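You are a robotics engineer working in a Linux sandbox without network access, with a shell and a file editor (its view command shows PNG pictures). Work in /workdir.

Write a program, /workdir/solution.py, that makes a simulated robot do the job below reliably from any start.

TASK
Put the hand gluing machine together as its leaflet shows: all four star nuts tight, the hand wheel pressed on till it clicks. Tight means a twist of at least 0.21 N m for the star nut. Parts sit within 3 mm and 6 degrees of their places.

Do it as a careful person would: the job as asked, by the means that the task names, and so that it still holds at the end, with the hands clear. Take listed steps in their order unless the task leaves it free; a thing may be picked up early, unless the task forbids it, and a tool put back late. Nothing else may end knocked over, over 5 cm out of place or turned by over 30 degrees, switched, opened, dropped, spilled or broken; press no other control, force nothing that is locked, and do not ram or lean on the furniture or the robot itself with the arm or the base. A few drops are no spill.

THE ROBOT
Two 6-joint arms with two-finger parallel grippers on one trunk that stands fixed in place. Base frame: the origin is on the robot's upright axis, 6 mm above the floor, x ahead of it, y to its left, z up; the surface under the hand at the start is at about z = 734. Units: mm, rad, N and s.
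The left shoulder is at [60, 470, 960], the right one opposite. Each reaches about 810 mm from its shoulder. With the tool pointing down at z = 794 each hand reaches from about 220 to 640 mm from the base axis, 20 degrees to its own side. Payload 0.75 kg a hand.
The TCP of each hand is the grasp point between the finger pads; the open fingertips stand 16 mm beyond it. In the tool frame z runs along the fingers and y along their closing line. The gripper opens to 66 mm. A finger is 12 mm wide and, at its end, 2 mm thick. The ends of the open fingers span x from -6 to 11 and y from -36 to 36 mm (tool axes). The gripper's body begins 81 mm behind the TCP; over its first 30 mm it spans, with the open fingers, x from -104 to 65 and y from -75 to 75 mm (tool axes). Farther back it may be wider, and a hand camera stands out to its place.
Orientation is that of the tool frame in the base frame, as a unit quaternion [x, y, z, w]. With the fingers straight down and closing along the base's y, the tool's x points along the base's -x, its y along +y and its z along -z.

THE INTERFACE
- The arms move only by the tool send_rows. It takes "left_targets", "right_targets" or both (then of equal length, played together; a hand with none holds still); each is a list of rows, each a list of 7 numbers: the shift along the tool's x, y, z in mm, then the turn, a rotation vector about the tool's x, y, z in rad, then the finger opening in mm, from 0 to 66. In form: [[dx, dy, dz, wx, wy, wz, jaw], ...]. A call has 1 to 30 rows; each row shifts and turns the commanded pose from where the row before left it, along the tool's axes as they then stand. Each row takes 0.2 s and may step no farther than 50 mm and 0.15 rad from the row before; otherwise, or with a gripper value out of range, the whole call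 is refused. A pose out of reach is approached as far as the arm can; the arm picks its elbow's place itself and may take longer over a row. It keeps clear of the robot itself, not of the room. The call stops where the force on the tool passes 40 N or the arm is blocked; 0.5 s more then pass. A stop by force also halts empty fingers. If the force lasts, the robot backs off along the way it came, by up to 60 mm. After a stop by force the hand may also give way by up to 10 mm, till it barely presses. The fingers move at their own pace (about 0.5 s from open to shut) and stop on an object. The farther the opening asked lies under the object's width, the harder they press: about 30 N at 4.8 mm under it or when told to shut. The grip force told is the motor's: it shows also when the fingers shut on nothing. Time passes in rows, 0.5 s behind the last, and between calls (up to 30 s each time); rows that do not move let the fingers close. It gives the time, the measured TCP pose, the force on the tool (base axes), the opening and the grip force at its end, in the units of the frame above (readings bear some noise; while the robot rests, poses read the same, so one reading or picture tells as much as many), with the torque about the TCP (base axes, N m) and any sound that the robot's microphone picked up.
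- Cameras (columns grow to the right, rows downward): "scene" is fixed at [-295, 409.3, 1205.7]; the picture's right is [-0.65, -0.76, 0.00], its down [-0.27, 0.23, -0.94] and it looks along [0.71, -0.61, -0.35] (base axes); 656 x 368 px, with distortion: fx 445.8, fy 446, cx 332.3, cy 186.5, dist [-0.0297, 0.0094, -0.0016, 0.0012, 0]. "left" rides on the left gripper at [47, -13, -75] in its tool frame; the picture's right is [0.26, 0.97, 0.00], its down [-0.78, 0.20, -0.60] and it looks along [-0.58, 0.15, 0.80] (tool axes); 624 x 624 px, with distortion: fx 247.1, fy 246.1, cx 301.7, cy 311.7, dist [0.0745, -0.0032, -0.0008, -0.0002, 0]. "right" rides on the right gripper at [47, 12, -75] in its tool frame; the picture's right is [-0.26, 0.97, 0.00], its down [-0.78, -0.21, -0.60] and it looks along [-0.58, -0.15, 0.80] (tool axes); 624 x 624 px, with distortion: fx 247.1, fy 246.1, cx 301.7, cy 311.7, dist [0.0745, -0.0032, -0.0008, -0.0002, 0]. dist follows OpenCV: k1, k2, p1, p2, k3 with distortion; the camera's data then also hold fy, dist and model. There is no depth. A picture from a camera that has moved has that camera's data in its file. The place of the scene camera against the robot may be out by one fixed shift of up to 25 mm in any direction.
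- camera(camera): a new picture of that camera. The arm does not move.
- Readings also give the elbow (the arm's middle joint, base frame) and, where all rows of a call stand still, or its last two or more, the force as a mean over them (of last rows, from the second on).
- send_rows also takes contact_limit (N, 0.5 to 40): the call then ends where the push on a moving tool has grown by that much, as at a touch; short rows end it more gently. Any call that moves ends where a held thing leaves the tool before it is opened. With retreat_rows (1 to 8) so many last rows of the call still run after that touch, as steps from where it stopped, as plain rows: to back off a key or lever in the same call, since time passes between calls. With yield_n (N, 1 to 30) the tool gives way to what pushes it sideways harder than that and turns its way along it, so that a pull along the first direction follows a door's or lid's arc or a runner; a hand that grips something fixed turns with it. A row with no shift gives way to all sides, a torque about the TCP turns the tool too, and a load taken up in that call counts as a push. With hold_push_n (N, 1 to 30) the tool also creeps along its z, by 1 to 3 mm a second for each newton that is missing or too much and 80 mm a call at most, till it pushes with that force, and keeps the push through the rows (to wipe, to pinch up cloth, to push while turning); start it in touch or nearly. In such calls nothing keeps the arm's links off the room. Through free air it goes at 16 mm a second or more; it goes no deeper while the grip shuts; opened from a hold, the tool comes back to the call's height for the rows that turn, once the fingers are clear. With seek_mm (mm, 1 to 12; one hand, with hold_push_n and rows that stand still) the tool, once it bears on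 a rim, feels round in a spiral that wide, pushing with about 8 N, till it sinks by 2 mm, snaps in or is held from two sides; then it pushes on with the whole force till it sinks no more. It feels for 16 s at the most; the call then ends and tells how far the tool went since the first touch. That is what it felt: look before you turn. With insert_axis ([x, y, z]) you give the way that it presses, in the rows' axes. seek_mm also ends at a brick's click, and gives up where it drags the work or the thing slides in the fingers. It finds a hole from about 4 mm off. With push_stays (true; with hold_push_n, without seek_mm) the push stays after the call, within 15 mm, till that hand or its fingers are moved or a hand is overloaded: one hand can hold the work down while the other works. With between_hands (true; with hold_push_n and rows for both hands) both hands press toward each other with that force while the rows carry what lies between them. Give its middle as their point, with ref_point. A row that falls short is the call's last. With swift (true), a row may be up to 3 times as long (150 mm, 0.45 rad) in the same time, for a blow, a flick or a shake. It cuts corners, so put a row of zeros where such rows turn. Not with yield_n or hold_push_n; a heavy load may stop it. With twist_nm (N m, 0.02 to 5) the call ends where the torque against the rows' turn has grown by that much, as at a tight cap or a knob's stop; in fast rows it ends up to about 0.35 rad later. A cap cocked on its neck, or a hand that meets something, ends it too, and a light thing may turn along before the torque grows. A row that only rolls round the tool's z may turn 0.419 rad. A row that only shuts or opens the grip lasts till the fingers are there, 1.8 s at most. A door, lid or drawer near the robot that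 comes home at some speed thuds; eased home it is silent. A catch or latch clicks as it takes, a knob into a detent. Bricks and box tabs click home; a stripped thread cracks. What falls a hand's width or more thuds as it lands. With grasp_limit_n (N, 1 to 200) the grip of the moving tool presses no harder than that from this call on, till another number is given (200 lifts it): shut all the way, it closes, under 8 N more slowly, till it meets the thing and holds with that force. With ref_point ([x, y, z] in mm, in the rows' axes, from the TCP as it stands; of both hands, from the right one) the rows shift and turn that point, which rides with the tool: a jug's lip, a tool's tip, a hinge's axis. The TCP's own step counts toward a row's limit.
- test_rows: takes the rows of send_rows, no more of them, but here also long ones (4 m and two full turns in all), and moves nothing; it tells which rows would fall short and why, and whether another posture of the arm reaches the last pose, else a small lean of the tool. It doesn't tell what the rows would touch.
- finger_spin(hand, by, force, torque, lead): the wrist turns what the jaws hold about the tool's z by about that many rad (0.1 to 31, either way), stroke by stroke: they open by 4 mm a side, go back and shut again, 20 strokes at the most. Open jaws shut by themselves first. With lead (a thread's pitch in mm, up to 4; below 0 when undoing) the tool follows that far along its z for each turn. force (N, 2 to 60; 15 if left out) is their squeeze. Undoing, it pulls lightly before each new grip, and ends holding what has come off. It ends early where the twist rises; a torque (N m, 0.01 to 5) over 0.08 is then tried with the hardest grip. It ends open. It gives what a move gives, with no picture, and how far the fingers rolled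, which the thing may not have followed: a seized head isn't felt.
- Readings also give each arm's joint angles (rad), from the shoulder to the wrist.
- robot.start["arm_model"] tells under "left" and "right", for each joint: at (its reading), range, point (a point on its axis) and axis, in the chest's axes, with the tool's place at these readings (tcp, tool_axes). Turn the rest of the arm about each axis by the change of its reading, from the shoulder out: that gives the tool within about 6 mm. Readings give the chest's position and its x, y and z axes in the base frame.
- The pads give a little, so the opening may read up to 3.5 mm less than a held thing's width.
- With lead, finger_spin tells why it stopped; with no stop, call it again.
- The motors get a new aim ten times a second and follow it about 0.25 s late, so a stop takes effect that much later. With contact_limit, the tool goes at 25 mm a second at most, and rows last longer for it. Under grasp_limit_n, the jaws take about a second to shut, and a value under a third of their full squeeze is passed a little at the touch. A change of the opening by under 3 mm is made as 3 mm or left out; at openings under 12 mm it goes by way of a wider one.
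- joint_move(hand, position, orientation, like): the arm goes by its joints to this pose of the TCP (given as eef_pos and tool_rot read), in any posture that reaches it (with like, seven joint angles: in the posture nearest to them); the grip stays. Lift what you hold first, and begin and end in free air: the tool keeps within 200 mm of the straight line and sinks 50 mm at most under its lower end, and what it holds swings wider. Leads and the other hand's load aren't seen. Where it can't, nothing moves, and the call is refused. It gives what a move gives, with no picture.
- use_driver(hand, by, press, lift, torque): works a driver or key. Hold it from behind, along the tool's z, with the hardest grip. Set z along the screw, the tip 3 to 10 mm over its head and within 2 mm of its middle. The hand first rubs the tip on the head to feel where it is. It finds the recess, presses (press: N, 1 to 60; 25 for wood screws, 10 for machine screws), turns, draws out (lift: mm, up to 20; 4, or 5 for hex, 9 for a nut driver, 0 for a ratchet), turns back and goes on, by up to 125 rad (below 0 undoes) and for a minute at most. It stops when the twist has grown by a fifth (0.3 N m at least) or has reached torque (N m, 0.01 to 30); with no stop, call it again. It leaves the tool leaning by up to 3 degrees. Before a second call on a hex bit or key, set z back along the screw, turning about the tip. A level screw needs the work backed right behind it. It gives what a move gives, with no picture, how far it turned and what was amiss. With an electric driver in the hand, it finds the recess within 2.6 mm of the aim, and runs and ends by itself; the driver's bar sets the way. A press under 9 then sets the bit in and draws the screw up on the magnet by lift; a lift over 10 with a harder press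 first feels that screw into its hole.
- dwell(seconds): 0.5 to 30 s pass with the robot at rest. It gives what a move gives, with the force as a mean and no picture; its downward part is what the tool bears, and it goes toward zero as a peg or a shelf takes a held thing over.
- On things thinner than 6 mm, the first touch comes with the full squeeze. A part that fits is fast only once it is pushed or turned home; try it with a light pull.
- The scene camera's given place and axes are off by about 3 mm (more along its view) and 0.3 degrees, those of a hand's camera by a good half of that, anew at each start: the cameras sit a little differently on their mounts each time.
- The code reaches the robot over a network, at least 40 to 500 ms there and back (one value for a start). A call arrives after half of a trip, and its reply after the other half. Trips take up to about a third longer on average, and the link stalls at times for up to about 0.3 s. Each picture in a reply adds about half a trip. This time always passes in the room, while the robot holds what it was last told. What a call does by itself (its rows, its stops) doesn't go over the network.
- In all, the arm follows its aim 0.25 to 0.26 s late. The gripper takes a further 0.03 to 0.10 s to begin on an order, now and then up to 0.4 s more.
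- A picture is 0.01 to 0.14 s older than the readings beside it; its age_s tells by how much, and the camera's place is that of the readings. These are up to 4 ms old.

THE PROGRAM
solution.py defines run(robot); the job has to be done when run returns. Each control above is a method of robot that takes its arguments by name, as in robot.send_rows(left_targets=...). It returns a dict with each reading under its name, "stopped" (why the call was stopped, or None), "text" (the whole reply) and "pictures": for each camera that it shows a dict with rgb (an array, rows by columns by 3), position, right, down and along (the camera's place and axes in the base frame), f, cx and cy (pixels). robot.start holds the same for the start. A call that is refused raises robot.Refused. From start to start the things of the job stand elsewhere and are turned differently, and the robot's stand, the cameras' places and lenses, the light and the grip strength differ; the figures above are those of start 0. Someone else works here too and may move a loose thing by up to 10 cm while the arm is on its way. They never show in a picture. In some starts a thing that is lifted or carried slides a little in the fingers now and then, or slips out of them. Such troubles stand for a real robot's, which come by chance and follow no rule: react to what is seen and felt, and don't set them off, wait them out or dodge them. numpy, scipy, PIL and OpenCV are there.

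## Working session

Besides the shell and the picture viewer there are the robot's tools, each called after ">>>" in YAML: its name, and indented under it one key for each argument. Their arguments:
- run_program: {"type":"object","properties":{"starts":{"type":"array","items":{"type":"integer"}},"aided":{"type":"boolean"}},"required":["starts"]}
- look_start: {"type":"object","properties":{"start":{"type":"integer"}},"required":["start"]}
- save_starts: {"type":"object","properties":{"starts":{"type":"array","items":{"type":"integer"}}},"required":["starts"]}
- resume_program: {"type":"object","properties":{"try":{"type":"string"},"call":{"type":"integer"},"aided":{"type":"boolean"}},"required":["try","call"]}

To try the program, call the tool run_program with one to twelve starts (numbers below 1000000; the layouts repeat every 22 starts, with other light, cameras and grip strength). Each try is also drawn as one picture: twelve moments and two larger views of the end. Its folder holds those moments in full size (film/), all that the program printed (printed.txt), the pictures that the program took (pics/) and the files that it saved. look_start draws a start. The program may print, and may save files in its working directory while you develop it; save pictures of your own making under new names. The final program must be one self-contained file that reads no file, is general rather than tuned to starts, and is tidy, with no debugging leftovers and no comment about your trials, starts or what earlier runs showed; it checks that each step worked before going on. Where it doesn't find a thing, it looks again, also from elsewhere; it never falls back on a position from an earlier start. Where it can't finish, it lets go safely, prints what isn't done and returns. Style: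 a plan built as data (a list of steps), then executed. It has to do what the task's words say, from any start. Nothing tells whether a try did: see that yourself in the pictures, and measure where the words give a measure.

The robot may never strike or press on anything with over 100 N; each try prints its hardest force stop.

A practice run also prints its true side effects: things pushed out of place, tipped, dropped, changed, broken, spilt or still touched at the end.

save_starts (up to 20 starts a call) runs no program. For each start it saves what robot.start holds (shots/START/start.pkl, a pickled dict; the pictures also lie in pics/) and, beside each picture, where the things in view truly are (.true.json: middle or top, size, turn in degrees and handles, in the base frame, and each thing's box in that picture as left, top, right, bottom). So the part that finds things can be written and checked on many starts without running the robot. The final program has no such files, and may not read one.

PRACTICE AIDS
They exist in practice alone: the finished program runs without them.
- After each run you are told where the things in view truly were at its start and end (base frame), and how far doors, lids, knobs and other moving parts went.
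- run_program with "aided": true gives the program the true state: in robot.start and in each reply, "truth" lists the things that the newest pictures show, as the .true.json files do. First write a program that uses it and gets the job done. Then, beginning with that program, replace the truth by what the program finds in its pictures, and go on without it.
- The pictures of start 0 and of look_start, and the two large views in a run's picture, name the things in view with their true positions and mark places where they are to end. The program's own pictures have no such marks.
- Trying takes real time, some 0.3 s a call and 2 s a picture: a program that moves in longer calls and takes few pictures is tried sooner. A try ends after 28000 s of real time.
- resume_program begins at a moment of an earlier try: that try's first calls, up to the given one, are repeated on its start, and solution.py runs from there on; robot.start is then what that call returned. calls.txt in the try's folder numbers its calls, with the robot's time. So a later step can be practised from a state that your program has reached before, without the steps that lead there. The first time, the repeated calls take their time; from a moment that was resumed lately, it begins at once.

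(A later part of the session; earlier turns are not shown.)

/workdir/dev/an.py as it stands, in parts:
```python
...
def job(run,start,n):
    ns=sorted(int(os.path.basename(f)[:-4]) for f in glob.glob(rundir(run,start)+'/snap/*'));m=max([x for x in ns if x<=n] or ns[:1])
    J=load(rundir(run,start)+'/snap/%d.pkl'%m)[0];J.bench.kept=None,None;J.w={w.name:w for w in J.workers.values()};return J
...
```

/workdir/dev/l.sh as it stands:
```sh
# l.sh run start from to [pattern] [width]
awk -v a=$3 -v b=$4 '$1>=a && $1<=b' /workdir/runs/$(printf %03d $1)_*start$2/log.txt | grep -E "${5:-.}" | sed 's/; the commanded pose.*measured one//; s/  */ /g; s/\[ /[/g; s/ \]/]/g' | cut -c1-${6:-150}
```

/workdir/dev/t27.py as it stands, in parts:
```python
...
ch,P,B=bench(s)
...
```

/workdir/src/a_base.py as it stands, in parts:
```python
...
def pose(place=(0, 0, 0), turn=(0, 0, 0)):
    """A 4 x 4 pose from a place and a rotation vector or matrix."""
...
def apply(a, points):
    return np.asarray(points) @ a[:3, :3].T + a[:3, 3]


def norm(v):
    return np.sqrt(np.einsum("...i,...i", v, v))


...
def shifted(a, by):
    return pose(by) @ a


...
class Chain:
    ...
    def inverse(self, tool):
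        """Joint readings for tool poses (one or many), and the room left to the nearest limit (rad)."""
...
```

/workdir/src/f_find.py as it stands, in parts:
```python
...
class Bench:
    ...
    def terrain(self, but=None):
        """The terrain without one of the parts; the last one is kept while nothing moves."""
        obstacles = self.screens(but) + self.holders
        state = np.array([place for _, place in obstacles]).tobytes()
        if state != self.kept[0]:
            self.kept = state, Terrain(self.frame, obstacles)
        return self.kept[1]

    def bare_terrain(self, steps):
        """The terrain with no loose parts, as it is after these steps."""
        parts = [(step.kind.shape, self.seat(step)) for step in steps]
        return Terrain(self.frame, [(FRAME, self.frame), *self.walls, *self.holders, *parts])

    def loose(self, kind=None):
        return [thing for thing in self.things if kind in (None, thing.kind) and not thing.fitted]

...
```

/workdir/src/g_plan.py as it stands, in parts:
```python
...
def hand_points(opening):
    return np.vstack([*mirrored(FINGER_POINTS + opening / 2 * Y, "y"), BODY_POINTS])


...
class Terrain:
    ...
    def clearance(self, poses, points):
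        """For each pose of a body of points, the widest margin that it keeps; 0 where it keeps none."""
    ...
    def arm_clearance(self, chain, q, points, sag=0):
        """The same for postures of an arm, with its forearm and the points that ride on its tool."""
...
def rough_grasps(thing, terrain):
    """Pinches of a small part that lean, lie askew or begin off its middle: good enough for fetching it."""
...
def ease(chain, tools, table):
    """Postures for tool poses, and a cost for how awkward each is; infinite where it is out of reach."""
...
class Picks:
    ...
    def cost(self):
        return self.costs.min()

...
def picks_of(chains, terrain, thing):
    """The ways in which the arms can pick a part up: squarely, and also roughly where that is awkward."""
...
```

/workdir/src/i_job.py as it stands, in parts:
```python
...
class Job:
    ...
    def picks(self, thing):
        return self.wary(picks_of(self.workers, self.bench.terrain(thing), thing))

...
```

>>> run_program:
  starts: [48,215,118,47,106,197,122,217,123,103]
  aided: true

```text
start 48: the program ran to its end; ended at 2535 s after 1572 calls; force stops 0; side effects: none; picture: runs/035_start48/film.png
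truly, at the start (base frame, mm): small glue trough middle [205.0, -705.0, 755.0], turned -89.0 degrees; steel glue roller middle [450.0, -884.0, 764.0], turned 86.0 degrees; rubber top roller middle [432.0, -955.0, 764.0], turned 86.0 degrees; bearing block middle [347.0, -564.0, 757.0], turned -66.0 degrees; bearing block middle [419.0, -581.0, 757.0], turned -125.0 degrees; pressure pad middle [488.0, -738.0, 750.0], turned 168.0 degrees; rubber spring middle [296.0, -615.0, 745.0], turned 161.0 degrees; bridge bar middle [502.0, -471.0, 742.0], turned -110.0 degrees; bearing block middle [366.0, -452.0, 757.0], turned -114.0 degrees; bearing block middle [541.0, -562.0, 757.0], turned -99.0 degrees; pressure pad middle [245.0, -447.0, 750.0], turned -33.0 degrees; rubber spring middle [472.0, -595.0, 745.0], turned -11.0 degrees; bridge bar middle [501.0, -356.0, 742.0], turned 36.0 degrees; feed plate middle [360.0, -378.0, 758.0], turned -8.0 degrees; stripper comb middle [350.0, -1028.0, 758.0], turned -13.0 degrees; star nut middle [216.0, -587.0, 746.0], turned -77.0 degrees
truly, at the end (base frame, mm): small glue trough middle [370.0, -711.0, 767.0], turned -101.0 degrees; steel glue roller middle [369.0, -722.0, 796.0], turned -11.0 degrees; rubber top roller middle [372.0, -710.0, 836.0], turned 169.0 degrees; bearing block middle [387.0, -628.0, 823.0], turned -101.0 degrees; bearing block middle [355.0, -793.0, 823.0], turned 79.0 degrees; pressure pad middle [355.0, -794.0, 857.0], turned 79.0 degrees; rubber spring middle [354.0, -794.0, 870.0], turned -46.0 degrees; bridge bar middle [354.0, -794.0, 884.0], turned -101.0 degrees; bearing block middle [355.0, -794.0, 783.0], turned 79.0 degrees; bearing block middle [387.0, -628.0, 783.0], turned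 -101.0 degrees; pressure pad middle [387.0, -629.0, 857.0], turned -101.0 degrees; rubber spring middle [386.0, -629.0, 870.0], turned -108.0 degrees; bridge bar middle [388.0, -629.0, 884.0], turned -101.0 degrees; feed plate middle [323.0, -703.0, 819.0], turned -100.0 degrees; stripper comb middle [419.0, -721.0, 819.0], turned 79.0 degrees; star nut middle [327.0, -788.0, 898.0], turned -23.0 degrees
trough between its locators: the right arm was stopped: stopped in row 1 (right hand): the held thing left the tool; the commanded pose is now the measured one
trough between its locators: the trough has slid too far in the fingers
trough between its locators: the trough has slid too far in the fingers
trough between its locators: the right arm was stopped: stopped in row 12 (right hand): the arm was blocked (hand on something outside); the commanded pose is now the measured one
trough between its locators: the trough is not where it was
trough between its locators: the right arm was stopped: stopped in row 15 (right hand): the held thing left the tool; the commanded pose is now the measured one
bearing block high in the left slot: the bearing block is not where it was
The machine is put together.

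start 215: the program ran to its end; ended at 1966 s after 1031 calls; force stops 0; side effects: none; picture: runs/035_start215/film.png
truly, at the start (base frame, mm): small glue trough middle [250.0, -576.0, 768.0], turned -124.0 degrees; steel glue roller middle [489.0, -780.0, 777.0], turned 75.0 degrees; rubber top roller middle [458.0, -847.0, 777.0], turned 75.0 degrees; bearing block middle [383.0, -389.0, 770.0], turned -128.0 degrees; bearing block middle [432.0, -453.0, 770.0], turned -79.0 degrees; pressure pad middle [422.0, -238.0, 764.0], turned -9.0 degrees; rubber spring middle [250.0, -701.0, 758.0], turned 39.0 degrees; bridge bar middle [576.0, -285.0, 755.0], turned 163.0 degrees; bearing block middle [562.0, -448.0, 770.0], turned -91.0 degrees; bearing block middle [485.0, -332.0, 770.0], turned -75.0 degrees; pressure pad middle [235.0, -437.0, 764.0], turned -9.0 degrees; rubber spring middle [290.0, -403.0, 758.0], turned -99.0 degrees; bridge bar middle [545.0, -550.0, 755.0], turned 84.0 degrees; feed plate middle [288.0, -275.0, 771.0], turned -21.0 degrees; stripper comb middle [429.0, -942.0, 771.0], turned -24.0 degrees; star nut middle [315.0, -471.0, 759.0], turned -139.0 degrees
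truly, at the end (base frame, mm): small glue trough middle [393.0, -594.0, 780.0], turned 80.0 degrees; steel glue roller middle [392.0, -606.0, 809.0], turned -10.0 degrees; rubber top roller middle [393.0, -596.0, 850.0], turned -10.0 degrees; bearing block middle [408.0, -512.0, 796.0], turned 80.0 degrees; bearing block middle [379.0, -677.0, 837.0], turned -100.0 degrees; pressure pad middle [408.0, -512.0, 871.0], turned -100.0 degrees; rubber spring middle [378.0, -678.0, 883.0], turned -139.0 degrees; bridge bar middle [409.0, -512.0, 897.0], turned 80.0 degrees; bearing block middle [379.0, -678.0, 796.0], turned -100.0 degrees; bearing block middle [407.0, -512.0, 837.0], turned -100.0 degrees; pressure pad middle [378.0, -678.0, 871.0], turned 80.0 degrees; rubber spring middle [409.0, -511.0, 883.0], turned -97.0 degrees; bridge bar middle [380.0, -678.0, 897.0], turned 80.0 degrees; feed plate middle [346.0, -587.0, 832.0], turned -99.0 degrees; stripper comb middle [442.0, -603.0, 832.0], turned 80.0 degrees; star nut middle [350.0, -673.0, 911.0], turned -26.0 degrees
pressure pad in the right slot: the fingers did not get round the pressure pad
bridge bar on the left studs: the right arm was stopped: stopped in row 4 (right hand): the held thing left the tool; the commanded pose is now the measured one
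The machine is put together.

start 118: the program ran to its end; ended at 2170 s after 1011 calls; force stops 0; side effects: none; picture: runs/035_start118/film.png
truly, at the start (base frame, mm): small glue trough middle [311.0, -480.0, 767.0], turned -98.0 degrees; steel glue roller middle [511.0, -601.0, 776.0], turned 92.0 degrees; rubber top roller middle [501.0, -673.0, 776.0], turned 92.0 degrees; bearing block middle [456.0, -260.0, 770.0], turned -81.0 degrees; bearing block middle [618.0, -310.0, 770.0], turned -123.0 degrees; pressure pad middle [462.0, -311.0, 763.0], turned 74.0 degrees; rubber spring middle [535.0, -539.0, 757.0], turned -108.0 degrees; bridge bar middle [548.0, -88.0, 754.0], turned -150.0 degrees; bearing block middle [431.0, -212.0, 770.0], turned -97.0 degrees; bearing block middle [549.0, -237.0, 770.0], turned -123.0 degrees; pressure pad middle [284.0, -286.0, 763.0], turned 122.0 degrees; rubber spring middle [564.0, -327.0, 757.0], turned -130.0 degrees; bridge bar middle [444.0, -45.0, 754.0], turned 88.0 degrees; feed plate middle [398.0, -122.0, 770.0], turned -10.0 degrees; stripper comb middle [415.0, -776.0, 770.0], turned 2.0 degrees; star nut middle [305.0, -191.0, 758.0], turned 75.0 degrees
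truly, at the end (base frame, mm): small glue trough middle [439.0, -442.0, 779.0], turned -94.0 degrees; steel glue roller middle [440.0, -452.0, 808.0], turned -4.0 degrees; rubber top roller middle [440.0, -442.0, 849.0], turned 176.0 degrees; bearing block middle [445.0, -356.0, 836.0], turned -94.0 degrees; bearing block middle [435.0, -524.0, 796.0], turned 86.0 degrees; pressure pad middle [434.0, -525.0, 870.0], turned -94.0 degrees; rubber spring middle [434.0, -525.0, 883.0], turned -90.0 degrees; bridge bar middle [434.0, -524.0, 896.0], turned 86.0 degrees; bearing block middle [434.0, -525.0, 836.0], turned -94.0 degrees; bearing block middle [446.0, -356.0, 796.0], turned 86.0 degrees; pressure pad middle [445.0, -357.0, 870.0], turned 86.0 degrees; rubber spring middle [445.0, -357.0, 883.0], turned -161.0 degrees; bridge bar middle [446.0, -356.0, 896.0], turned -94.0 degrees; feed plate middle [392.0, -437.0, 831.0], turned -94.0 degrees; stripper comb middle [489.0, -443.0, 831.0], turned 87.0 degrees; star nut middle [475.0, -359.0, 910.0], turned -59.0 degrees
bearing block high in the left slot: the bearing block is not where it was
The machine is put together.

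start 47: the program ran to its end; ended at 2015 s after 1159 calls; force stops 0; side effects: none; picture: runs/035_start47/film.png
truly, at the start (base frame, mm): small glue trough middle [246.0, -239.0, 754.0], turned -92.0 degrees; steel glue roller middle [425.0, -365.0, 763.0], turned 77.0 degrees; rubber top roller middle [396.0, -432.0, 763.0], turned 77.0 degrees; bearing block middle [477.0, -44.0, 756.0], turned -95.0 degrees; bearing block middle [541.0, -44.0, 756.0], turned -103.0 degrees; pressure pad middle [362.0, 58.0, 749.0], turned -159.0 degrees; rubber spring middle [603.0, 90.0, 744.0], turned 83.0 degrees; bridge bar middle [533.0, 94.0, 741.0], turned 135.0 degrees; bearing block middle [460.0, 25.0, 756.0], turned -111.0 degrees; bearing block middle [599.0, -9.0, 756.0], turned -95.0 degrees; pressure pad middle [589.0, -80.0, 749.0], turned -102.0 degrees; rubber spring middle [537.0, -83.0, 744.0], turned -119.0 degrees; bridge bar middle [447.0, 192.0, 741.0], turned -100.0 degrees; feed plate middle [418.0, 123.0, 757.0], turned -2.0 degrees; stripper comb middle [435.0, -535.0, 757.0], turned 0.0 degrees; star nut middle [408.0, -46.0, 745.0], turned 67.0 degrees
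truly, at the end (base frame, mm): small glue trough middle [430.0, -211.0, 766.0], turned 80.0 degrees; steel glue roller middle [428.0, -222.0, 795.0], turned 169.0 degrees; rubber top roller middle [430.0, -212.0, 836.0], turned 169.0 degrees; bearing block middle [446.0, -127.0, 782.0], turned -101.0 degrees; bearing block middle [414.0, -293.0, 782.0], turned -101.0 degrees; pressure pad middle [446.0, -127.0, 857.0], turned 79.0 degrees; rubber spring middle [445.0, -127.0, 869.0], turned -70.0 degrees; bridge bar middle [416.0, -293.0, 883.0], turned -100.0 degrees; bearing block middle [446.0, -127.0, 823.0], turned 79.0 degrees; bearing block middle [414.0, -293.0, 823.0], turned -101.0 degrees; pressure pad middle [415.0, -293.0, 857.0], turned -101.0 degrees; rubber spring middle [415.0, -294.0, 869.0], turned 86.0 degrees; bridge bar middle [446.0, -127.0, 883.0], turned 79.0 degrees; feed plate middle [382.0, -201.0, 818.0], turned -101.0 degrees; stripper comb middle [477.0, -220.0, 818.0], turned 80.0 degrees; star nut middle [417.0, -123.0, 897.0], turned 28.0 degrees
bridge bar on the right studs: the bridge bar is not where it was
hand wheel clicked onto the shaft: the fingers did not get round the hand wheel
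hand wheel clicked onto the shaft: the fingers did not get round the hand wheel
The machine is put together.

start 106: the program ran to its end; ended at 2530 s after 1378 calls; force stops 1, the hardest at 40 N; side effects: none; picture: runs/035_start106/film.png
truly, at the start (base frame, mm): small glue trough middle [274.0, 45.0, 749.0], turned -84.0 degrees; steel glue roller middle [592.0, -131.0, 758.0], turned 110.0 degrees; rubber top roller middle [605.0, -203.0, 758.0], turned 110.0 degrees; bearing block middle [459.0, 184.0, 751.0], turned -81.0 degrees; bearing block middle [525.0, 194.0, 751.0], turned -78.0 degrees; pressure pad middle [382.0, 207.0, 744.0], turned -64.0 degrees; bridge bar middle [468.0, 297.0, 736.0], turned -52.0 degrees; bearing block middle [459.0, 234.0, 751.0], turned -74.0 degrees; bearing block middle [534.0, 251.0, 751.0], turned -77.0 degrees; pressure pad middle [558.0, 17.0, 744.0], turned 151.0 degrees; rubber spring middle [260.0, 253.0, 739.0], turned -35.0 degrees; bridge bar middle [445.0, 379.0, 736.0], turned -69.0 degrees; feed plate middle [255.0, 312.0, 752.0], turned 10.0 degrees; stripper comb middle [523.0, -319.0, 752.0], turned 22.0 degrees; star nut middle [405.0, 148.0, 740.0], turned 18.0 degrees; star nut middle [313.0, 192.0, 740.0], turned -66.0 degrees
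truly, at the end (base frame, mm): small glue trough middle [458.0, 9.0, 761.0], turned 99.0 degrees; steel glue roller middle [459.0, -1.0, 790.0], turned -171.0 degrees; rubber top roller middle [457.0, 11.0, 830.0], turned 9.0 degrees; bearing block middle [471.0, -73.0, 818.0], turned -81.0 degrees; bearing block middle [470.0, -73.0, 777.0], turned -81.0 degrees; pressure pad middle [444.0, 93.0, 851.0], turned -81.0 degrees; bridge bar middle [445.0, 92.0, 878.0], turned -81.0 degrees; bearing block middle [444.0, 93.0, 818.0], turned -81.0 degrees; bearing block middle [444.0, 93.0, 777.0], turned -81.0 degrees; pressure pad middle [471.0, -73.0, 851.0], turned -81.0 degrees; rubber spring middle [443.0, 93.0, 864.0], turned -122.0 degrees; bridge bar middle [471.0, -73.0, 878.0], turned 99.0 degrees; feed plate middle [409.0, 2.0, 813.0], turned -81.0 degrees; stripper comb middle [505.0, 18.0, 813.0], turned 99.0 degrees; star nut middle [415.0, 88.0, 892.0], turned -5.0 degrees; star nut middle [473.0, 97.0, 892.0], turned -21.0 degrees
trough between its locators: the left arm was stopped: stopped in row 4 (left hand): the held thing left the tool; the commanded pose is now the measured one
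trough between its locators: the trough has slid too far in the fingers
steel roller in the lower blocks: the steel roller has slid too far in the fingers
pressure pad in the right slot: the left arm was stopped: stopped in row 4 (left hand): the held thing left the tool; the commanded pose is now the measured one
star nut tight on the front right stud: the star nut is not where it was
The machine is put together.

start 197: the program ran to its end; ended at 2450 s after 1384 calls; force stops 0; side effects: none; picture: runs/035_start197/film.png
truly, at the start (base frame, mm): small glue trough middle [311.0, -51.0, 763.0], turned -73.0 degrees; steel glue roller middle [509.0, -148.0, 772.0], turned 113.0 degrees; rubber top roller middle [525.0, -219.0, 772.0], turned 113.0 degrees; bearing block middle [423.0, 131.0, 766.0], turned -103.0 degrees; bearing block middle [569.0, 136.0, 766.0], turned -64.0 degrees; pressure pad middle [580.0, 84.0, 759.0], turned 84.0 degrees; rubber spring middle [634.0, 43.0, 753.0], turned 179.0 degrees; bridge bar middle [621.0, 185.0, 750.0], turned -177.0 degrees; bearing block middle [393.0, 202.0, 766.0], turned -99.0 degrees; bearing block middle [511.0, 117.0, 766.0], turned -91.0 degrees; pressure pad middle [273.0, 217.0, 759.0], turned 94.0 degrees; rubber spring middle [484.0, 322.0, 753.0], turned -17.0 degrees; bridge bar middle [525.0, 248.0, 750.0], turned 47.0 degrees; feed plate middle [333.0, 289.0, 766.0], turned 10.0 degrees; stripper comb middle [589.0, -339.0, 766.0], turned 2.0 degrees; star nut middle [302.0, 161.0, 754.0], turned -69.0 degrees
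truly, at the end (base frame, mm): steel glue roller middle [458.0, -28.0, 804.0], turned 8.0 degrees; rubber top roller middle [456.0, -19.0, 845.0], turned 8.0 degrees; bearing block middle [469.0, -101.0, 792.0], turned 99.0 degrees; bearing block middle [444.0, 66.0, 832.0], turned -82.0 degrees; pressure pad middle [469.0, -100.0, 866.0], turned 98.0 degrees; rubber spring middle [468.0, -100.0, 879.0], turned 139.0 degrees; bridge bar middle [468.0, -100.0, 892.0], turned -81.0 degrees; bearing block middle [444.0, 66.0, 792.0], turned -82.0 degrees; bearing block middle [469.0, -101.0, 832.0], turned 98.0 degrees; pressure pad middle [444.0, 65.0, 866.0], turned 98.0 degrees; rubber spring middle [445.0, 65.0, 879.0], turned -95.0 degrees; bridge bar middle [444.0, 66.0, 892.0], turned 99.0 degrees; feed plate middle [408.0, -25.0, 827.0], turned -81.0 degrees; stripper comb middle [504.0, -10.0, 827.0], turned 99.0 degrees; star nut middle [472.0, 70.0, 906.0], turned 57.0 degrees; star nut middle [440.0, -105.0, 906.0], turned -58.0 degrees
steel roller in the lower blocks: the fingers did not get round the steel roller
The machine is put together.

start 122: the program ran to its end; ended at 3535 s after 1770 calls; force stops 2, the hardest at 40 N; side effects: none; picture: runs/035_start122/film.png
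truly, at the start (base frame, mm): small glue trough middle [370.0, -51.0, 749.0], turned -81.0 degrees; steel glue roller middle [631.0, -174.0, 758.0], turned 99.0 degrees; rubber top roller middle [629.0, -247.0, 758.0], turned 99.0 degrees; bearing block middle [456.0, 85.0, 751.0], turned -76.0 degrees; bearing block middle [603.0, 130.0, 751.0], turned -36.0 degrees; pressure pad middle [347.0, 83.0, 744.0], turned -95.0 degrees; rubber spring middle [397.0, 96.0, 739.0], turned 159.0 degrees; bridge bar middle [578.0, 289.0, 736.0], turned 8.0 degrees; bearing block middle [472.0, 177.0, 751.0], turned -109.0 degrees; bearing block middle [563.0, 203.0, 751.0], turned -101.0 degrees; pressure pad middle [267.0, 311.0, 744.0], turned 54.0 degrees; rubber spring middle [481.0, -178.0, 739.0], turned -111.0 degrees; bridge bar middle [474.0, 313.0, 736.0], turned 11.0 degrees; feed plate middle [380.0, 253.0, 752.0], turned 2.0 degrees; stripper comb middle [537.0, -360.0, 752.0], turned 5.0 degrees; star nut middle [517.0, 93.0, 740.0], turned 142.0 degrees
truly, at the end (base frame, mm): small glue trough middle [493.0, -45.0, 761.0], turned -79.0 degrees; steel glue roller middle [496.0, -55.0, 790.0], turned 12.0 degrees; rubber top roller middle [493.0, -45.0, 830.0], turned 11.0 degrees; bearing block middle [509.0, -127.0, 818.0], turned -79.0 degrees; bearing block middle [476.0, 38.0, 818.0], turned 102.0 degrees; pressure pad middle [510.0, -127.0, 851.0], turned 102.0 degrees; rubber spring middle [477.0, 38.0, 864.0], turned -82.0 degrees; bridge bar middle [511.0, -126.0, 878.0], turned -78.0 degrees; bearing block middle [510.0, -126.0, 777.0], turned 102.0 degrees; bearing block middle [476.0, 39.0, 777.0], turned -78.0 degrees; pressure pad middle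 [476.0, 38.0, 851.0], turned -78.0 degrees; rubber spring middle [511.0, -126.0, 864.0], turned 176.0 degrees; bridge bar middle [477.0, 38.0, 878.0], turned 101.0 degrees; feed plate middle [446.0, -55.0, 813.0], turned -78.0 degrees; star nut middle [481.0, -132.0, 892.0], turned 139.0 degrees; star nut middle [504.0, 44.0, 892.0], turned -48.0 degrees
steel roller in the lower blocks: the steel roller does not sit right
The machine is put together.

start 217: the program ran to its end; ended at 1972 s after 946 calls; force stops 0; side effects: none; picture: runs/035_start217/film.png
truly, at the start (base frame, mm): small glue trough middle [272.0, -409.0, 767.0], turned -69.0 degrees; steel glue roller middle [470.0, -519.0, 776.0], turned 101.0 degrees; rubber top roller middle [471.0, -592.0, 776.0], turned 101.0 degrees; bearing block middle [313.0, -225.0, 769.0], turned -92.0 degrees; bearing block middle [565.0, -244.0, 769.0], turned -104.0 degrees; pressure pad middle [300.0, -276.0, 763.0], turned -45.0 degrees; rubber spring middle [531.0, -390.0, 757.0], turned 0.0 degrees; bridge bar middle [498.0, -125.0, 754.0], turned -101.0 degrees; bearing block middle [509.0, -234.0, 769.0], turned -108.0 degrees; bearing block middle [441.0, -195.0, 769.0], turned -103.0 degrees; pressure pad middle [379.0, -236.0, 763.0], turned -62.0 degrees; rubber spring middle [565.0, -354.0, 757.0], turned 27.0 degrees; bridge bar middle [516.0, -12.0, 754.0], turned 94.0 degrees; feed plate middle [332.0, -49.0, 770.0], turned -27.0 degrees; stripper comb middle [512.0, -693.0, 770.0], turned 14.0 degrees; star nut middle [306.0, -159.0, 758.0], turned 22.0 degrees
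truly, at the end (base frame, mm): small glue trough middle [410.0, -378.0, 779.0], turned -90.0 degrees; steel glue roller middle [411.0, -388.0, 808.0], turned 180.0 degrees; rubber top roller middle [411.0, -376.0, 849.0], turned -180.0 degrees; bearing block middle [411.0, -461.0, 836.0], turned -90.0 degrees; bearing block middle [411.0, -461.0, 795.0], turned 90.0 degrees; pressure pad middle [410.0, -292.0, 870.0], turned -90.0 degrees; rubber spring middle [410.0, -461.0, 882.0], turned -1.0 degrees; bridge bar middle [411.0, -292.0, 896.0], turned 90.0 degrees; bearing block middle [411.0, -293.0, 836.0], turned -90.0 degrees; bearing block middle [411.0, -292.0, 795.0], turned -90.0 degrees; pressure pad middle [411.0, -461.0, 870.0], turned -90.0 degrees; rubber spring middle [410.0, -292.0, 882.0], turned -115.0 degrees; bridge bar middle [411.0, -461.0, 896.0], turned -90.0 degrees; feed plate middle [363.0, -376.0, 831.0], turned -89.0 degrees; stripper comb middle [460.0, -377.0, 831.0], turned 90.0 degrees; star nut middle [382.0, -293.0, 910.0], turned -63.0 degrees
trough between its locators: there is no free way for the arm
The machine is put together.

start 123: the program ran to its end; ended at 2758 s after 1673 calls; force stops 0; side effects: none; picture: runs/035_start123/film.png
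truly, at the start (base frame, mm): small glue trough middle [395.0, -151.0, 754.0], turned -83.0 degrees; steel glue roller middle [605.0, -258.0, 763.0], turned 101.0 degrees; rubber top roller middle [606.0, -331.0, 763.0], turned 101.0 degrees; bearing block middle [506.0, 32.0, 757.0], turned -80.0 degrees; bearing block middle [580.0, 45.0, 757.0], turned -62.0 degrees; pressure pad middle [317.0, -157.0, 750.0], turned -109.0 degrees; rubber spring middle [260.0, 191.0, 744.0], turned 55.0 degrees; bridge bar middle [660.0, 19.0, 741.0], turned -154.0 degrees; bearing block middle [461.0, 77.0, 757.0], turned -86.0 degrees; bearing block middle [593.0, 145.0, 757.0], turned -90.0 degrees; pressure pad middle [630.0, -138.0, 750.0], turned 134.0 degrees; rubber spring middle [345.0, -3.0, 744.0], turned -80.0 degrees; bridge bar middle [635.0, 229.0, 741.0], turned -51.0 degrees; feed plate middle [389.0, 168.0, 757.0], turned 8.0 degrees; stripper comb middle [660.0, -426.0, 757.0], turned -23.0 degrees; star nut middle [606.0, -40.0, 745.0], turned -161.0 degrees
truly, at the end (base frame, mm): small glue trough middle [507.0, -140.0, 766.0], turned -82.0 degrees; steel glue roller middle [509.0, -150.0, 795.0], turned -172.0 degrees; rubber top roller middle [508.0, -138.0, 836.0], turned -172.0 degrees; bearing block middle [520.0, -222.0, 783.0], turned 98.0 degrees; bearing block middle [496.0, -55.0, 823.0], turned -82.0 degrees; pressure pad middle [496.0, -55.0, 857.0], turned 98.0 degrees; rubber spring middle [519.0, -222.0, 870.0], turned -28.0 degrees; bridge bar middle [519.0, -222.0, 883.0], turned 98.0 degrees; bearing block middle [519.0, -222.0, 823.0], turned -83.0 degrees; bearing block middle [496.0, -55.0, 783.0], turned -82.0 degrees; pressure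 pad middle [519.0, -221.0, 857.0], turned -82.0 degrees; rubber spring middle [495.0, -55.0, 870.0], turned 157.0 degrees; bridge bar middle [497.0, -55.0, 883.0], turned -82.0 degrees; feed plate middle [389.0, 168.0, 757.0], turned 8.0 degrees; stripper comb middle [660.0, -426.0, 757.0], turned -23.0 degrees; star nut middle [606.0, -40.0, 745.0], turned -161.0 degrees
bearing block low in the left slot: the right arm was stopped: stopped in row 8 (right hand): the held thing left the tool; the commanded pose is now the measured one
steel roller in the lower blocks: the steel roller has slid too far in the fingers
steel roller in the lower blocks: the steel roller is not where it was
steel roller in the lower blocks: the steel roller is too heavy at this reach
steel roller in the lower blocks: the steel roller is not where it was
star nut tight on the front right stud: no way was found to move the part
star nut tight on the front right stud: no way was found to move the part
star nut tight on the front right stud: no way was found to move the part
star nut tight on the front right stud: no way was found to move the part
star nut tight on the front right stud: no way was found to move the part
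star nut tight on the front right stud: no way was found to move the part
star nut tight on the front right stud: no way was found to move the part
star nut tight on the front right stud: no way was found to move the part
star nut tight on the front right stud: no way was found to move the part
star nut tight on the front right stud: no way was found to move the part
Stopping: too many tries
Not done: star nut tight on the front right stud
Not done: stripper comb on the rear pins
Not done: feed plate on the front pins
Not done: hand wheel clicked onto the shaft

start 103: the program ran to its end; ended at 2073 s after 1239 calls; force stops 0; side effects: none; picture: runs/035_start103/film.png
truly, at the start (base frame, mm): small glue trough middle [317.0, -30.0, 765.0], turned -87.0 degrees; steel glue roller middle [499.0, -246.0, 774.0], turned 85.0 degrees; rubber top roller middle [480.0, -316.0, 774.0], turned 85.0 degrees; bearing block middle [444.0, 61.0, 768.0], turned -94.0 degrees; bearing block middle [555.0, 78.0, 768.0], turned -100.0 degrees; pressure pad middle [594.0, -85.0, 761.0], turned -143.0 degrees; rubber spring middle [375.0, 58.0, 755.0], turned 22.0 degrees; bridge bar middle [490.0, 173.0, 752.0], turned -108.0 degrees; bearing block middle [473.0, 113.0, 768.0], turned -73.0 degrees; bearing block middle [593.0, 126.0, 768.0], turned -80.0 degrees; pressure pad middle [541.0, -31.0, 761.0], turned 178.0 degrees; rubber spring middle [301.0, -190.0, 755.0], turned 49.0 degrees; bridge bar middle [532.0, 248.0, 752.0], turned 61.0 degrees; feed plate middle [331.0, 209.0, 768.0], turned -3.0 degrees; stripper comb middle [443.0, -432.0, 768.0], turned -5.0 degrees; star nut middle [236.0, -17.0, 756.0], turned -93.0 degrees
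truly, at the end (base frame, mm): small glue trough middle [431.0, -98.0, 777.0], turned -89.0 degrees; steel glue roller middle [431.0, -109.0, 806.0], turned 1.0 degrees; rubber top roller middle [432.0, -96.0, 847.0], turned -179.0 degrees; bearing block middle [433.0, -181.0, 834.0], turned 91.0 degrees; bearing block middle [430.0, -13.0, 794.0], turned -89.0 degrees; pressure pad middle [431.0, -13.0, 868.0], turned 91.0 degrees; rubber spring middle [432.0, -180.0, 881.0], turned -163.0 degrees; bridge bar middle [431.0, -14.0, 894.0], turned -89.0 degrees; bearing block middle [433.0, -182.0, 794.0], turned -89.0 degrees; bearing block middle [431.0, -13.0, 834.0], turned -89.0 degrees; pressure pad middle [432.0, -181.0, 868.0], turned 91.0 degrees; rubber spring middle [431.0, -13.0, 881.0], turned -17.0 degrees; bridge bar middle [433.0, -181.0, 894.0], turned -90.0 degrees; feed plate middle [382.0, -98.0, 829.0], turned -89.0 degrees; stripper comb middle [479.0, -97.0, 829.0], turned 91.0 degrees; star nut middle [401.0, -14.0, 908.0], turned 142.0 degrees
The machine is put together.
```

```bash
cd /workdir/dev; cp -r ../src ../old/src_c10b; bash l.sh 35 123 1000 1700 "MOVE|DRIVE|SEAT|TROUBLE|SEARCH" 150 | tail -32 | head -24; for s in 122 106; do grep -h "STOP" ../runs/035_start$s/log.txt | grep -v "twist\|torque" | cut -c1-260; done; bash l.sh 35 122 0 1900 "MOVE|DRIVE" 150 | awk '{printf "%s %s %s %s %s| ", $1,$2,$4,$(NF),$0~/ left cost/?"L":"R"}'
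```

```text
1004 MOVE bridge bar on the right studs right cost 1.6 drop 0 [3.5 0. 19. 0. 0. 0.] t 1585.4
1039 SEAT bridge bar [0.4 0.1 0.7 -0.4 0.7 -0.1] 0.80
1039 MOVE star nut tight on the rear left stud right cost 1.4 drop 8.6 [0. 4.3 21.4 -23.5 23.5 87.8] t 1672.5
1070 SEAT star nut [0.3 -0.1 8.6 -0. -0.1 0.] 0.88
1070 DRIVE star nut right cost 5.4 drop 8.6 [0. -10. 22.4 39. -39. 83.7]
1418 SEAT star nut [-0.1 -1.1 0.6 -0.4 0.1 -0.] 0.82
1418 MOVE star nut tight on the front left stud right cost 0.6 drop 8.6 [0. -1.5 22.4 7.9 -7.9 89.8] t 2245.8
1447 SEAT star nut [-0.1 -0.3 8.1 -0.1 0.1 0.] 0.81
1447 DRIVE star nut right cost 4.6 drop 8.1 [0. -5.5 23.5 23.5 -23.5 87.8]
1547 SEAT star nut [-0. -0.2 0. 0. 0.2 -0.] 0.84
1547 MOVE star nut tight on the rear right stud right cost 0.8 drop 8.6 [0. 1.5 22.4 -7.9 -7.9 -89.8] t 2510.8
1579 SEAT star nut [-0. 0.2 8.2 -0.2 0.9 -0.] 0.83
1579 DRIVE star nut right cost 1.0 drop 8.2 [0. 0. 21. -0. -0. -90.]
1650 SEAT star nut [-0. -0.1 0.4 0.6 0.3 -0.] 0.82
1650 TROUBLE no way was found to move the part
1652 TROUBLE no way was found to move the part
1654 TROUBLE no way was found to move the part
1656 TROUBLE no way was found to move the part
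1658 TROUBLE no way was found to move the part
1660 TROUBLE no way was found to move the part
1662 TROUBLE no way was found to move the part
1664 TROUBLE no way was found to move the part
1666 TROUBLE no way was found to move the part
1668 TROUBLE no way was found to move the part
1538    STOP stopped in row 1 (right hand): the force on the tool passed its limit at 40 N (the readings are from after the stop); the commanded pose is now the measured one [2.6, 1.3, -5.4] 27.5 [ 536.  -124.6  901.9]
1539    STOP stopped in row 1 (right hand): the force on the tool passed its limit at 40 N (the readings are from after the stop); the commanded pose is now the measured one [3.0, 2.0, -4.9] 27.5 [ 536.  -124.7  901.9]
 174    STOP stopped in row 4 (left hand): the held thing left the tool; the commanded pose is now the measured one [2.3, -3.5, 0.3] 0.0 [306.3  68.2 860.4]
 486    STOP stopped in row 4 (left hand): the held thing left the tool; the commanded pose is now the measured one [-8.2, 5.1, 0.2] 0.0 [565.   32.  774.9]
 927    STOP stopped in row 1 (left hand): the force on the tool passed its limit at 40 N (the readings are from after the stop); the commanded pose is now the measured one [-0.8, 1.0, -7.4] 27.7 [417.6  90.2 900.7]
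60 MOVE block 158.0 L| 98 MOVE block 233.7 L| 120 MOVE block 139.6 R| 155 MOVE between 337.4 R| 187 MOVE roller 391.4 R| 211 MOVE roller 442.1 R| 233 MOVE roller 495.2 R| 310 MOVE roller 629.5 R| 369 MOVE block 277.7 L| 391 MOVE block 760.2 L| 424 MOVE block 815.9 L| 445 MOVE block 725.5 R| 484 MOVE roller 919.2 R| 512 MOVE pad 858.5 L| 546 MOVE pad 1026.1 L| 567 MOVE pad 973.2 R| 596 MOVE spring 1072.6 L| 625 MOVE spring 1123.5 R| 656 MOVE bar 1183.8 L| 685 MOVE bar 1304.3 L| 708 MOVE bar 1251.8 R| 737 MOVE nut 1355.2 L| 776 DRIVE nut -87.8] L| 1079 MOVE nut 1405.4 R| 1109 DRIVE nut 87.8] L| 1211 MOVE nut 2127.5 R| 1236 DRIVE nut 89.] R| 1555 MOVE nut 2390.8 L| 1591 DRIVE nut 90.] R| 1663 MOVE comb 3338.7 R| 1695 MOVE plate 3157.9 L| 1728 MOVE wheel 3402.5 R| 1752 DRIVE wheel 82.4] R| 
```

```bash
cd /workdir/dev; cat t27.py; cat > /tmp/e.py <<'E'
from an import *
np.set_printoptions(precision=2)
J=job(35,123,1650);B=J.bench;t=B.loose(NUT)[0];print(t.middle,apply(inv(B.frame),t.middle))
print([p.cost for p in J.picks(t)])
for k in (6,7,11,13,14,15,16):print(k,[round(p.cost,1) for p in picks_of(J.workers,B.bare_terrain(PLAN[:k]),t)])
for w in B.walls[:1]:print(w[0].corners)
E
OMP_NUM_THREADS=1 PYTHONPATH=.:$PYTHONPATH python /tmp/e.py;  bash l.sh 35 123 400 800 "MOVE" 150; bash l.sh 35 122 1530 1545 "" 150;  bash l.sh 35 122 1236 1262 "" 130
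```

```text
# plan view with terrain
from bench import *
from i_job import *
s=int(sys.argv[1]);x0,x1,y0,y1=map(int,sys.argv[2:6])
ch,P,B=bench(s)
o=ortho(P,B.table+8,0.5,(x0,x1),(y0,y1))
T=B.terrain();h=T.maps[0][x0:x1,y0+900:y1+900][::-1,::-1]
h=cv2.resize(cv2.applyColorMap(h,cv2.COLORMAP_TURBO),o.shape[1::-1],interpolation=0)
cv2.imwrite('/tmp/a.png',np.hstack([o,h]))
print(B.walls[0][0].corners)
[606.95 -35.23 742.99] [111.64  84.23   8.82]
[np.float64(inf), np.float64(inf), np.float64(inf), np.float64(inf)]
6 [np.float64(inf), np.float64(inf), np.float64(inf), np.float64(inf)]
7 [np.float64(inf), np.float64(inf), np.float64(inf), np.float64(inf)]
11 [np.float64(inf), np.float64(inf), np.float64(inf), np.float64(inf)]
13 [np.float64(inf), np.float64(inf), np.float64(inf), np.float64(inf)]
14 [np.float64(inf), np.float64(inf), np.float64(inf), np.float64(inf)]
15 [np.float64(inf), np.float64(inf), np.float64(inf), np.float64(inf)]
16 [np.float64(inf), np.float64(inf), np.float64(inf), np.float64(inf)]
[[ 750.24 -268.16  734.17]
 [ 694.57  183.91  734.17]
 [1062.76 -229.68  734.17]
 [1007.09  222.39  734.17]
 [ 906.5  -248.92 1009.17]
 [ 850.83  203.15 1009.17]]
 420 MOVE steel roller None left cost 59.6 drop 0 [0. 9.9 -7.8 -122. -122. -10.7] t 699.2
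 461 MOVE steel roller in the lower blocks right cost 40.9 drop 6 [0. 10.5 9.5 23.5 23.5 -87.8] t 571.8
 479 MOVE steel roller None right cost 10.9 drop 0 [0. -32.5 -11.3 110.4 110.4 -29.6] t 817.0
 497 MOVE steel roller None left cost 61.5 drop 0 [0. 8. -9. -122. 122. 10.7] t 856.2
 519 MOVE steel roller None left cost 60.5 drop 0 [0. -3.5 -8.5 127.3 -127.3 0.] t 899.8
 543 MOVE steel roller None left cost 22.3 drop 0 [0. -0.5 -11.5 116.4 116.4 -20.5] t 926.7
 566 MOVE steel roller in the lower blocks right cost 4.9 drop 0 [0. -18.5 11. -0. -0. -90.] t 834.2
 596 MOVE bearing block None left cost 4.5 drop 0 [0. -15.3 27.6 23.5 23.5 -87.8] t 971.5
 621 MOVE bearing block high in the left slot right cost 2.0 drop 7 [-8.6 0. 32.2 0. -20. 0.] t 1016.8
 661 MOVE bearing block None left cost 19.4 drop 0 rough [5.9 17. 25.2 -87. -32. -66.6] t 1065.1
 687 MOVE bearing block None left cost 5.8 drop 0 [0. -16.1 36.3 31.3 31.3 -86.] t 1151.7
 707 MOVE bearing block high in the right slot right cost 1.7 drop 7 [2. 0. 32. 0. -10. 0.] t 1117.6
 742 MOVE rubber roller in the upper blocks right cost 0.5 drop 0 [0. -4.9 7.8 7.9 7.9 -89.8] t 1230.3
 767 MOVE pressure pad in the left slot right cost 3.5 drop 14 [-8.6 0. 22.2 0. -20. 0.] t 1268.5
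 799 MOVE pressure pad None right cost 15.9 drop 0 rough [-1.9 0.9 38.4 -6. -27.5 -24.4] t 1317.4
1531 > 3 [0.3 0.1 2.8 13.3 -3.1 7.2] F [9.1 6. 0.8] w 28.8 
1531 turn done 0.7 h 1.1 twist 0.00 [-0.03, 0.07, 0.08] 28.8
1532 > 1 [0. 0. 0. 0. 0. 0.] F [3.4 3.3 -1.] w 28.8 
1534 > 3 [0.1 0.3 0. 5. -3.3 -2.3] F [-9.9 -5. -0.9] w 41.8 
1534 settle [-0.1 -0.4 -0. -5. 3.3 2.4]
1536 STOP stopped in row 6 (right hand): the torque grew by the amount asked [-4.4, -1.0, -5.6] 27.9 [536.4 -124.3 901.6]
1538 STOP stopped in row 1 (right hand): the force on the tool passed its limit at 40 N (the readings are from after the stop) [2.6, 1.3, -5.4] 27.5 [
1538 turn done 0.6 h 1.0 twist 0.00 [0.03, 0.39, 0.05] 27.5
1539 STOP stopped in row 1 (right hand): the force on the tool passed its limit at 40 N (the readings are from after the stop) [3.0, 2.0, -4.9] 27.5 [
1541 > 3 [-3.7 -8.1 15.3 -7.2 -5.1 -14.8] F [-9.6 -5.6 -1.4] w 41.6 ['stops so far: 2, the hardest at 40 N']
1541 settle [3.5 8.2 -15.3 7.1 5. 14.8]
1542 > 1 [0.1 -2.8 0.3 -7.6 0.7 1.9] F [-8. -5.3 0.2] w 41.6 ['stops so far: 2, the hardest at 40 N']
1542 settle [0.4 3.2 -0.2 6.3 8.5 5.2]
1543 > 1 [0.3 0.2 0.3 6.3 -1.6 -3.8] F [-6.3 -3.6 -0.3] w 41.6 ['stops so far: 2, the hardest at 40 N']
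1543 settle [-0.3 -0.3 -0.4 -8.4 10.4 7.4]
1545 STOP stopped in row 2 (right hand): the torque grew by the amount asked [-9.2, -5.0, -5.8] 28.2 [538.4 -124.8 900.8]
1236 frame [-0.1 -0.1 -0.9 0.2 0.1 -0.] 0.77
1236 SEAT star nut [-0.3 -0. 8.7 -1.4 1.5 -0.] 0.80
1236 DRIVE star nut right cost 4.4 drop 8.7 [0. 3.8 20.3 -15.7 15.7 89.]
1237 > 3 [2.1 -1.6 -0.3 1.5 -2.1 -1.5] F [-0.1 0.3 -3.8] w 46.6 
1238 > 3 [-1.8 -0.7 -1.2 -6.6 2.9 -1.1] F [-0.4 -0.5 -1.1] w 46.6 
1239 measure star nut [-0.2 -0. -0.5 -0. 0. -0.6] 0.80
1240 > 4 [-0.3 1. 1.9 -0.3 0.2 6.2] F [0.8 0.4 2.7] w 46.6 
1241 measure star nut [0.1 0.1 -0.4 -0.1 0.1 0.] 0.79
1241 settle [0.5 -0.9 -2.3 -1.2 2.3 -6.1]
1242 > 1 [-0.9 0.5 -0.1 1.2 -0.9 -2.] F [1.8 1.2 2.6] w 46.6 
1242 settle [0.9 -0.5 0. -0.4 -0.8 0.3]
1243 > 4 [0.5 0.7 0.6 -0.2 1.1 -5.1] F [0.9 1. 1.7] w 46.6 
1243 settle [-0.5 -0.7 -0.6 0.2 -1.2 5.1]
1243 sweep 2 2
1245 > 1 [0.4 0.4 2.3 6.8 -3.7 6.3] F [8.5 5.5 1.1] w 27.9 
1245 turn done 0.2 h 8.7 twist 0.00 [-0.08, 0.18, 0.05] 27.9
1246 > 1 [-0.2 0. 0. -0. -0.9 -1.7] F [7.5 4.9 -0.5] w 27.9 
1248 > 3 [0.3 1.1 -0.6 4.5 -4.2 -2.] F [-9.4 -4.7 -0.8] w 42.0 
1248 settle [-0.4 -1.2 0.5 -4.5 4.2 2.1]
1250 > 3 [0.5 0.8 1.4 4.6 -0.4 1.9] F [13.1 8.3 0.1] w 27.9 
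1250 turn done 0.7 h 8.6 twist 0.00 [0.06, 0.25, 0.02] 27.9
1251 > 1 [-0.2 0. 0.2 0.5 -0.8 -0.1] F [-2.3 1. -9.3] w 27.9 
1253 > 3 [-0.5 1.6 0.3 0.7 -1.3 -1.4] F [-9.2 -5.3 -1.1] w 42.0 
1253 settle [0.5 -1.6 -0.3 -0.7 1.3 1.4]
1254 > 1 [-0.4 0.2 0.9 -3.5 2.9 6.] F [-8.8 -4.4 -1.2] w 42.0 
1254 settle [0.5 -0.1 -0.9 5.1 -2. -5.2]
1256 > 3 [-0.4 -0.4 2.8 7.1 -0.7 7.7] F [8.7 6.9 1.2] w 28.2 
1256 turn done 0.7 h 8.5 twist 0.00 [0.15, 0.16, 0.03] 28.2
1257 > 1 [-0.2 -0.1 0. 4.3 -3. -4.9] F [13.2 8.4 -1.6] w 28.2 
1259 > 3 [0.5 -0.7 -1.1 3.3 0.2 -2.6] F [-9.9 -4.9 -1.2] w 42.0 
1259 settle [-0.5 0.6 1.1 -3.3 -0.2 2.7]
1261 > 3 [-0.4 -1. 0.3 1.5 2.5 6.4] F [10.4 7.3 -0.8] w 27.9 
1261 turn done 0.7 h 8.4 twist 0.00 [0.04, 0.31, 0.05] 27.9
1262 > 1 [-0.1 0. -0. 1.6 -0.9 3.9] F [11. 7.9 -0.2] w 27.9 
```

```bash
cd /workdir/dev; cat > /tmp/e.py <<'E'
from an import *
np.set_printoptions(precision=2)
J=job(35,123,1650);B=J.bench;t=B.loose(NUT)[0];T=B.terrain(t)
G=rough_grasps(t,T);tools=t.pose@G.tools;print(len(tools))
for c in J.workers:
    print(c.upper,c.fore,c.hand,norm((t.middle-c.shoulder)[:2]))
    q,room=c.inverse(tools);_,cost=ease(c,tools,B.table);_,c2=ease(c,shifted(tools,45*Z),B.table)
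    ok=np.isfinite(cost);print((room>0).sum(),ok.sum(),(ok&np.isfinite(c2)).sum())
    cl=T.clearance(tools[ok],hand_points(42));print((cl>0).sum(),(T.arm_clearance(c,q[ok],hand_points(42))>0).sum())
    if ok.any():print('tilts',np.percentile(np.arccos(-tools[ok][:,2,2])/DEG,[0,50,100]))
    for k in np.nonzero(ok)[0][cl>0][::max(1,(cl>0).sum()//6)]:print(tools[k][:3,2],tools[k][:3,0],q[k],cost[k],c2[k],T.arm_clearance(c,q[[k]],hand_points(42)))
E
OMP_NUM_THREADS=1 PYTHONPATH=.:$PYTHONPATH python /tmp/e.py
```

```text
40116
305.80869837203784 299.9929832512754 199.71301910491462 744.5926517757109
0 0 0
0 0
305.8713618500431 300.01314971180847 199.81641574205057 698.7000773775541
2380 1061 1048
0 0
tilts [29.3  42.78 57.87]
```

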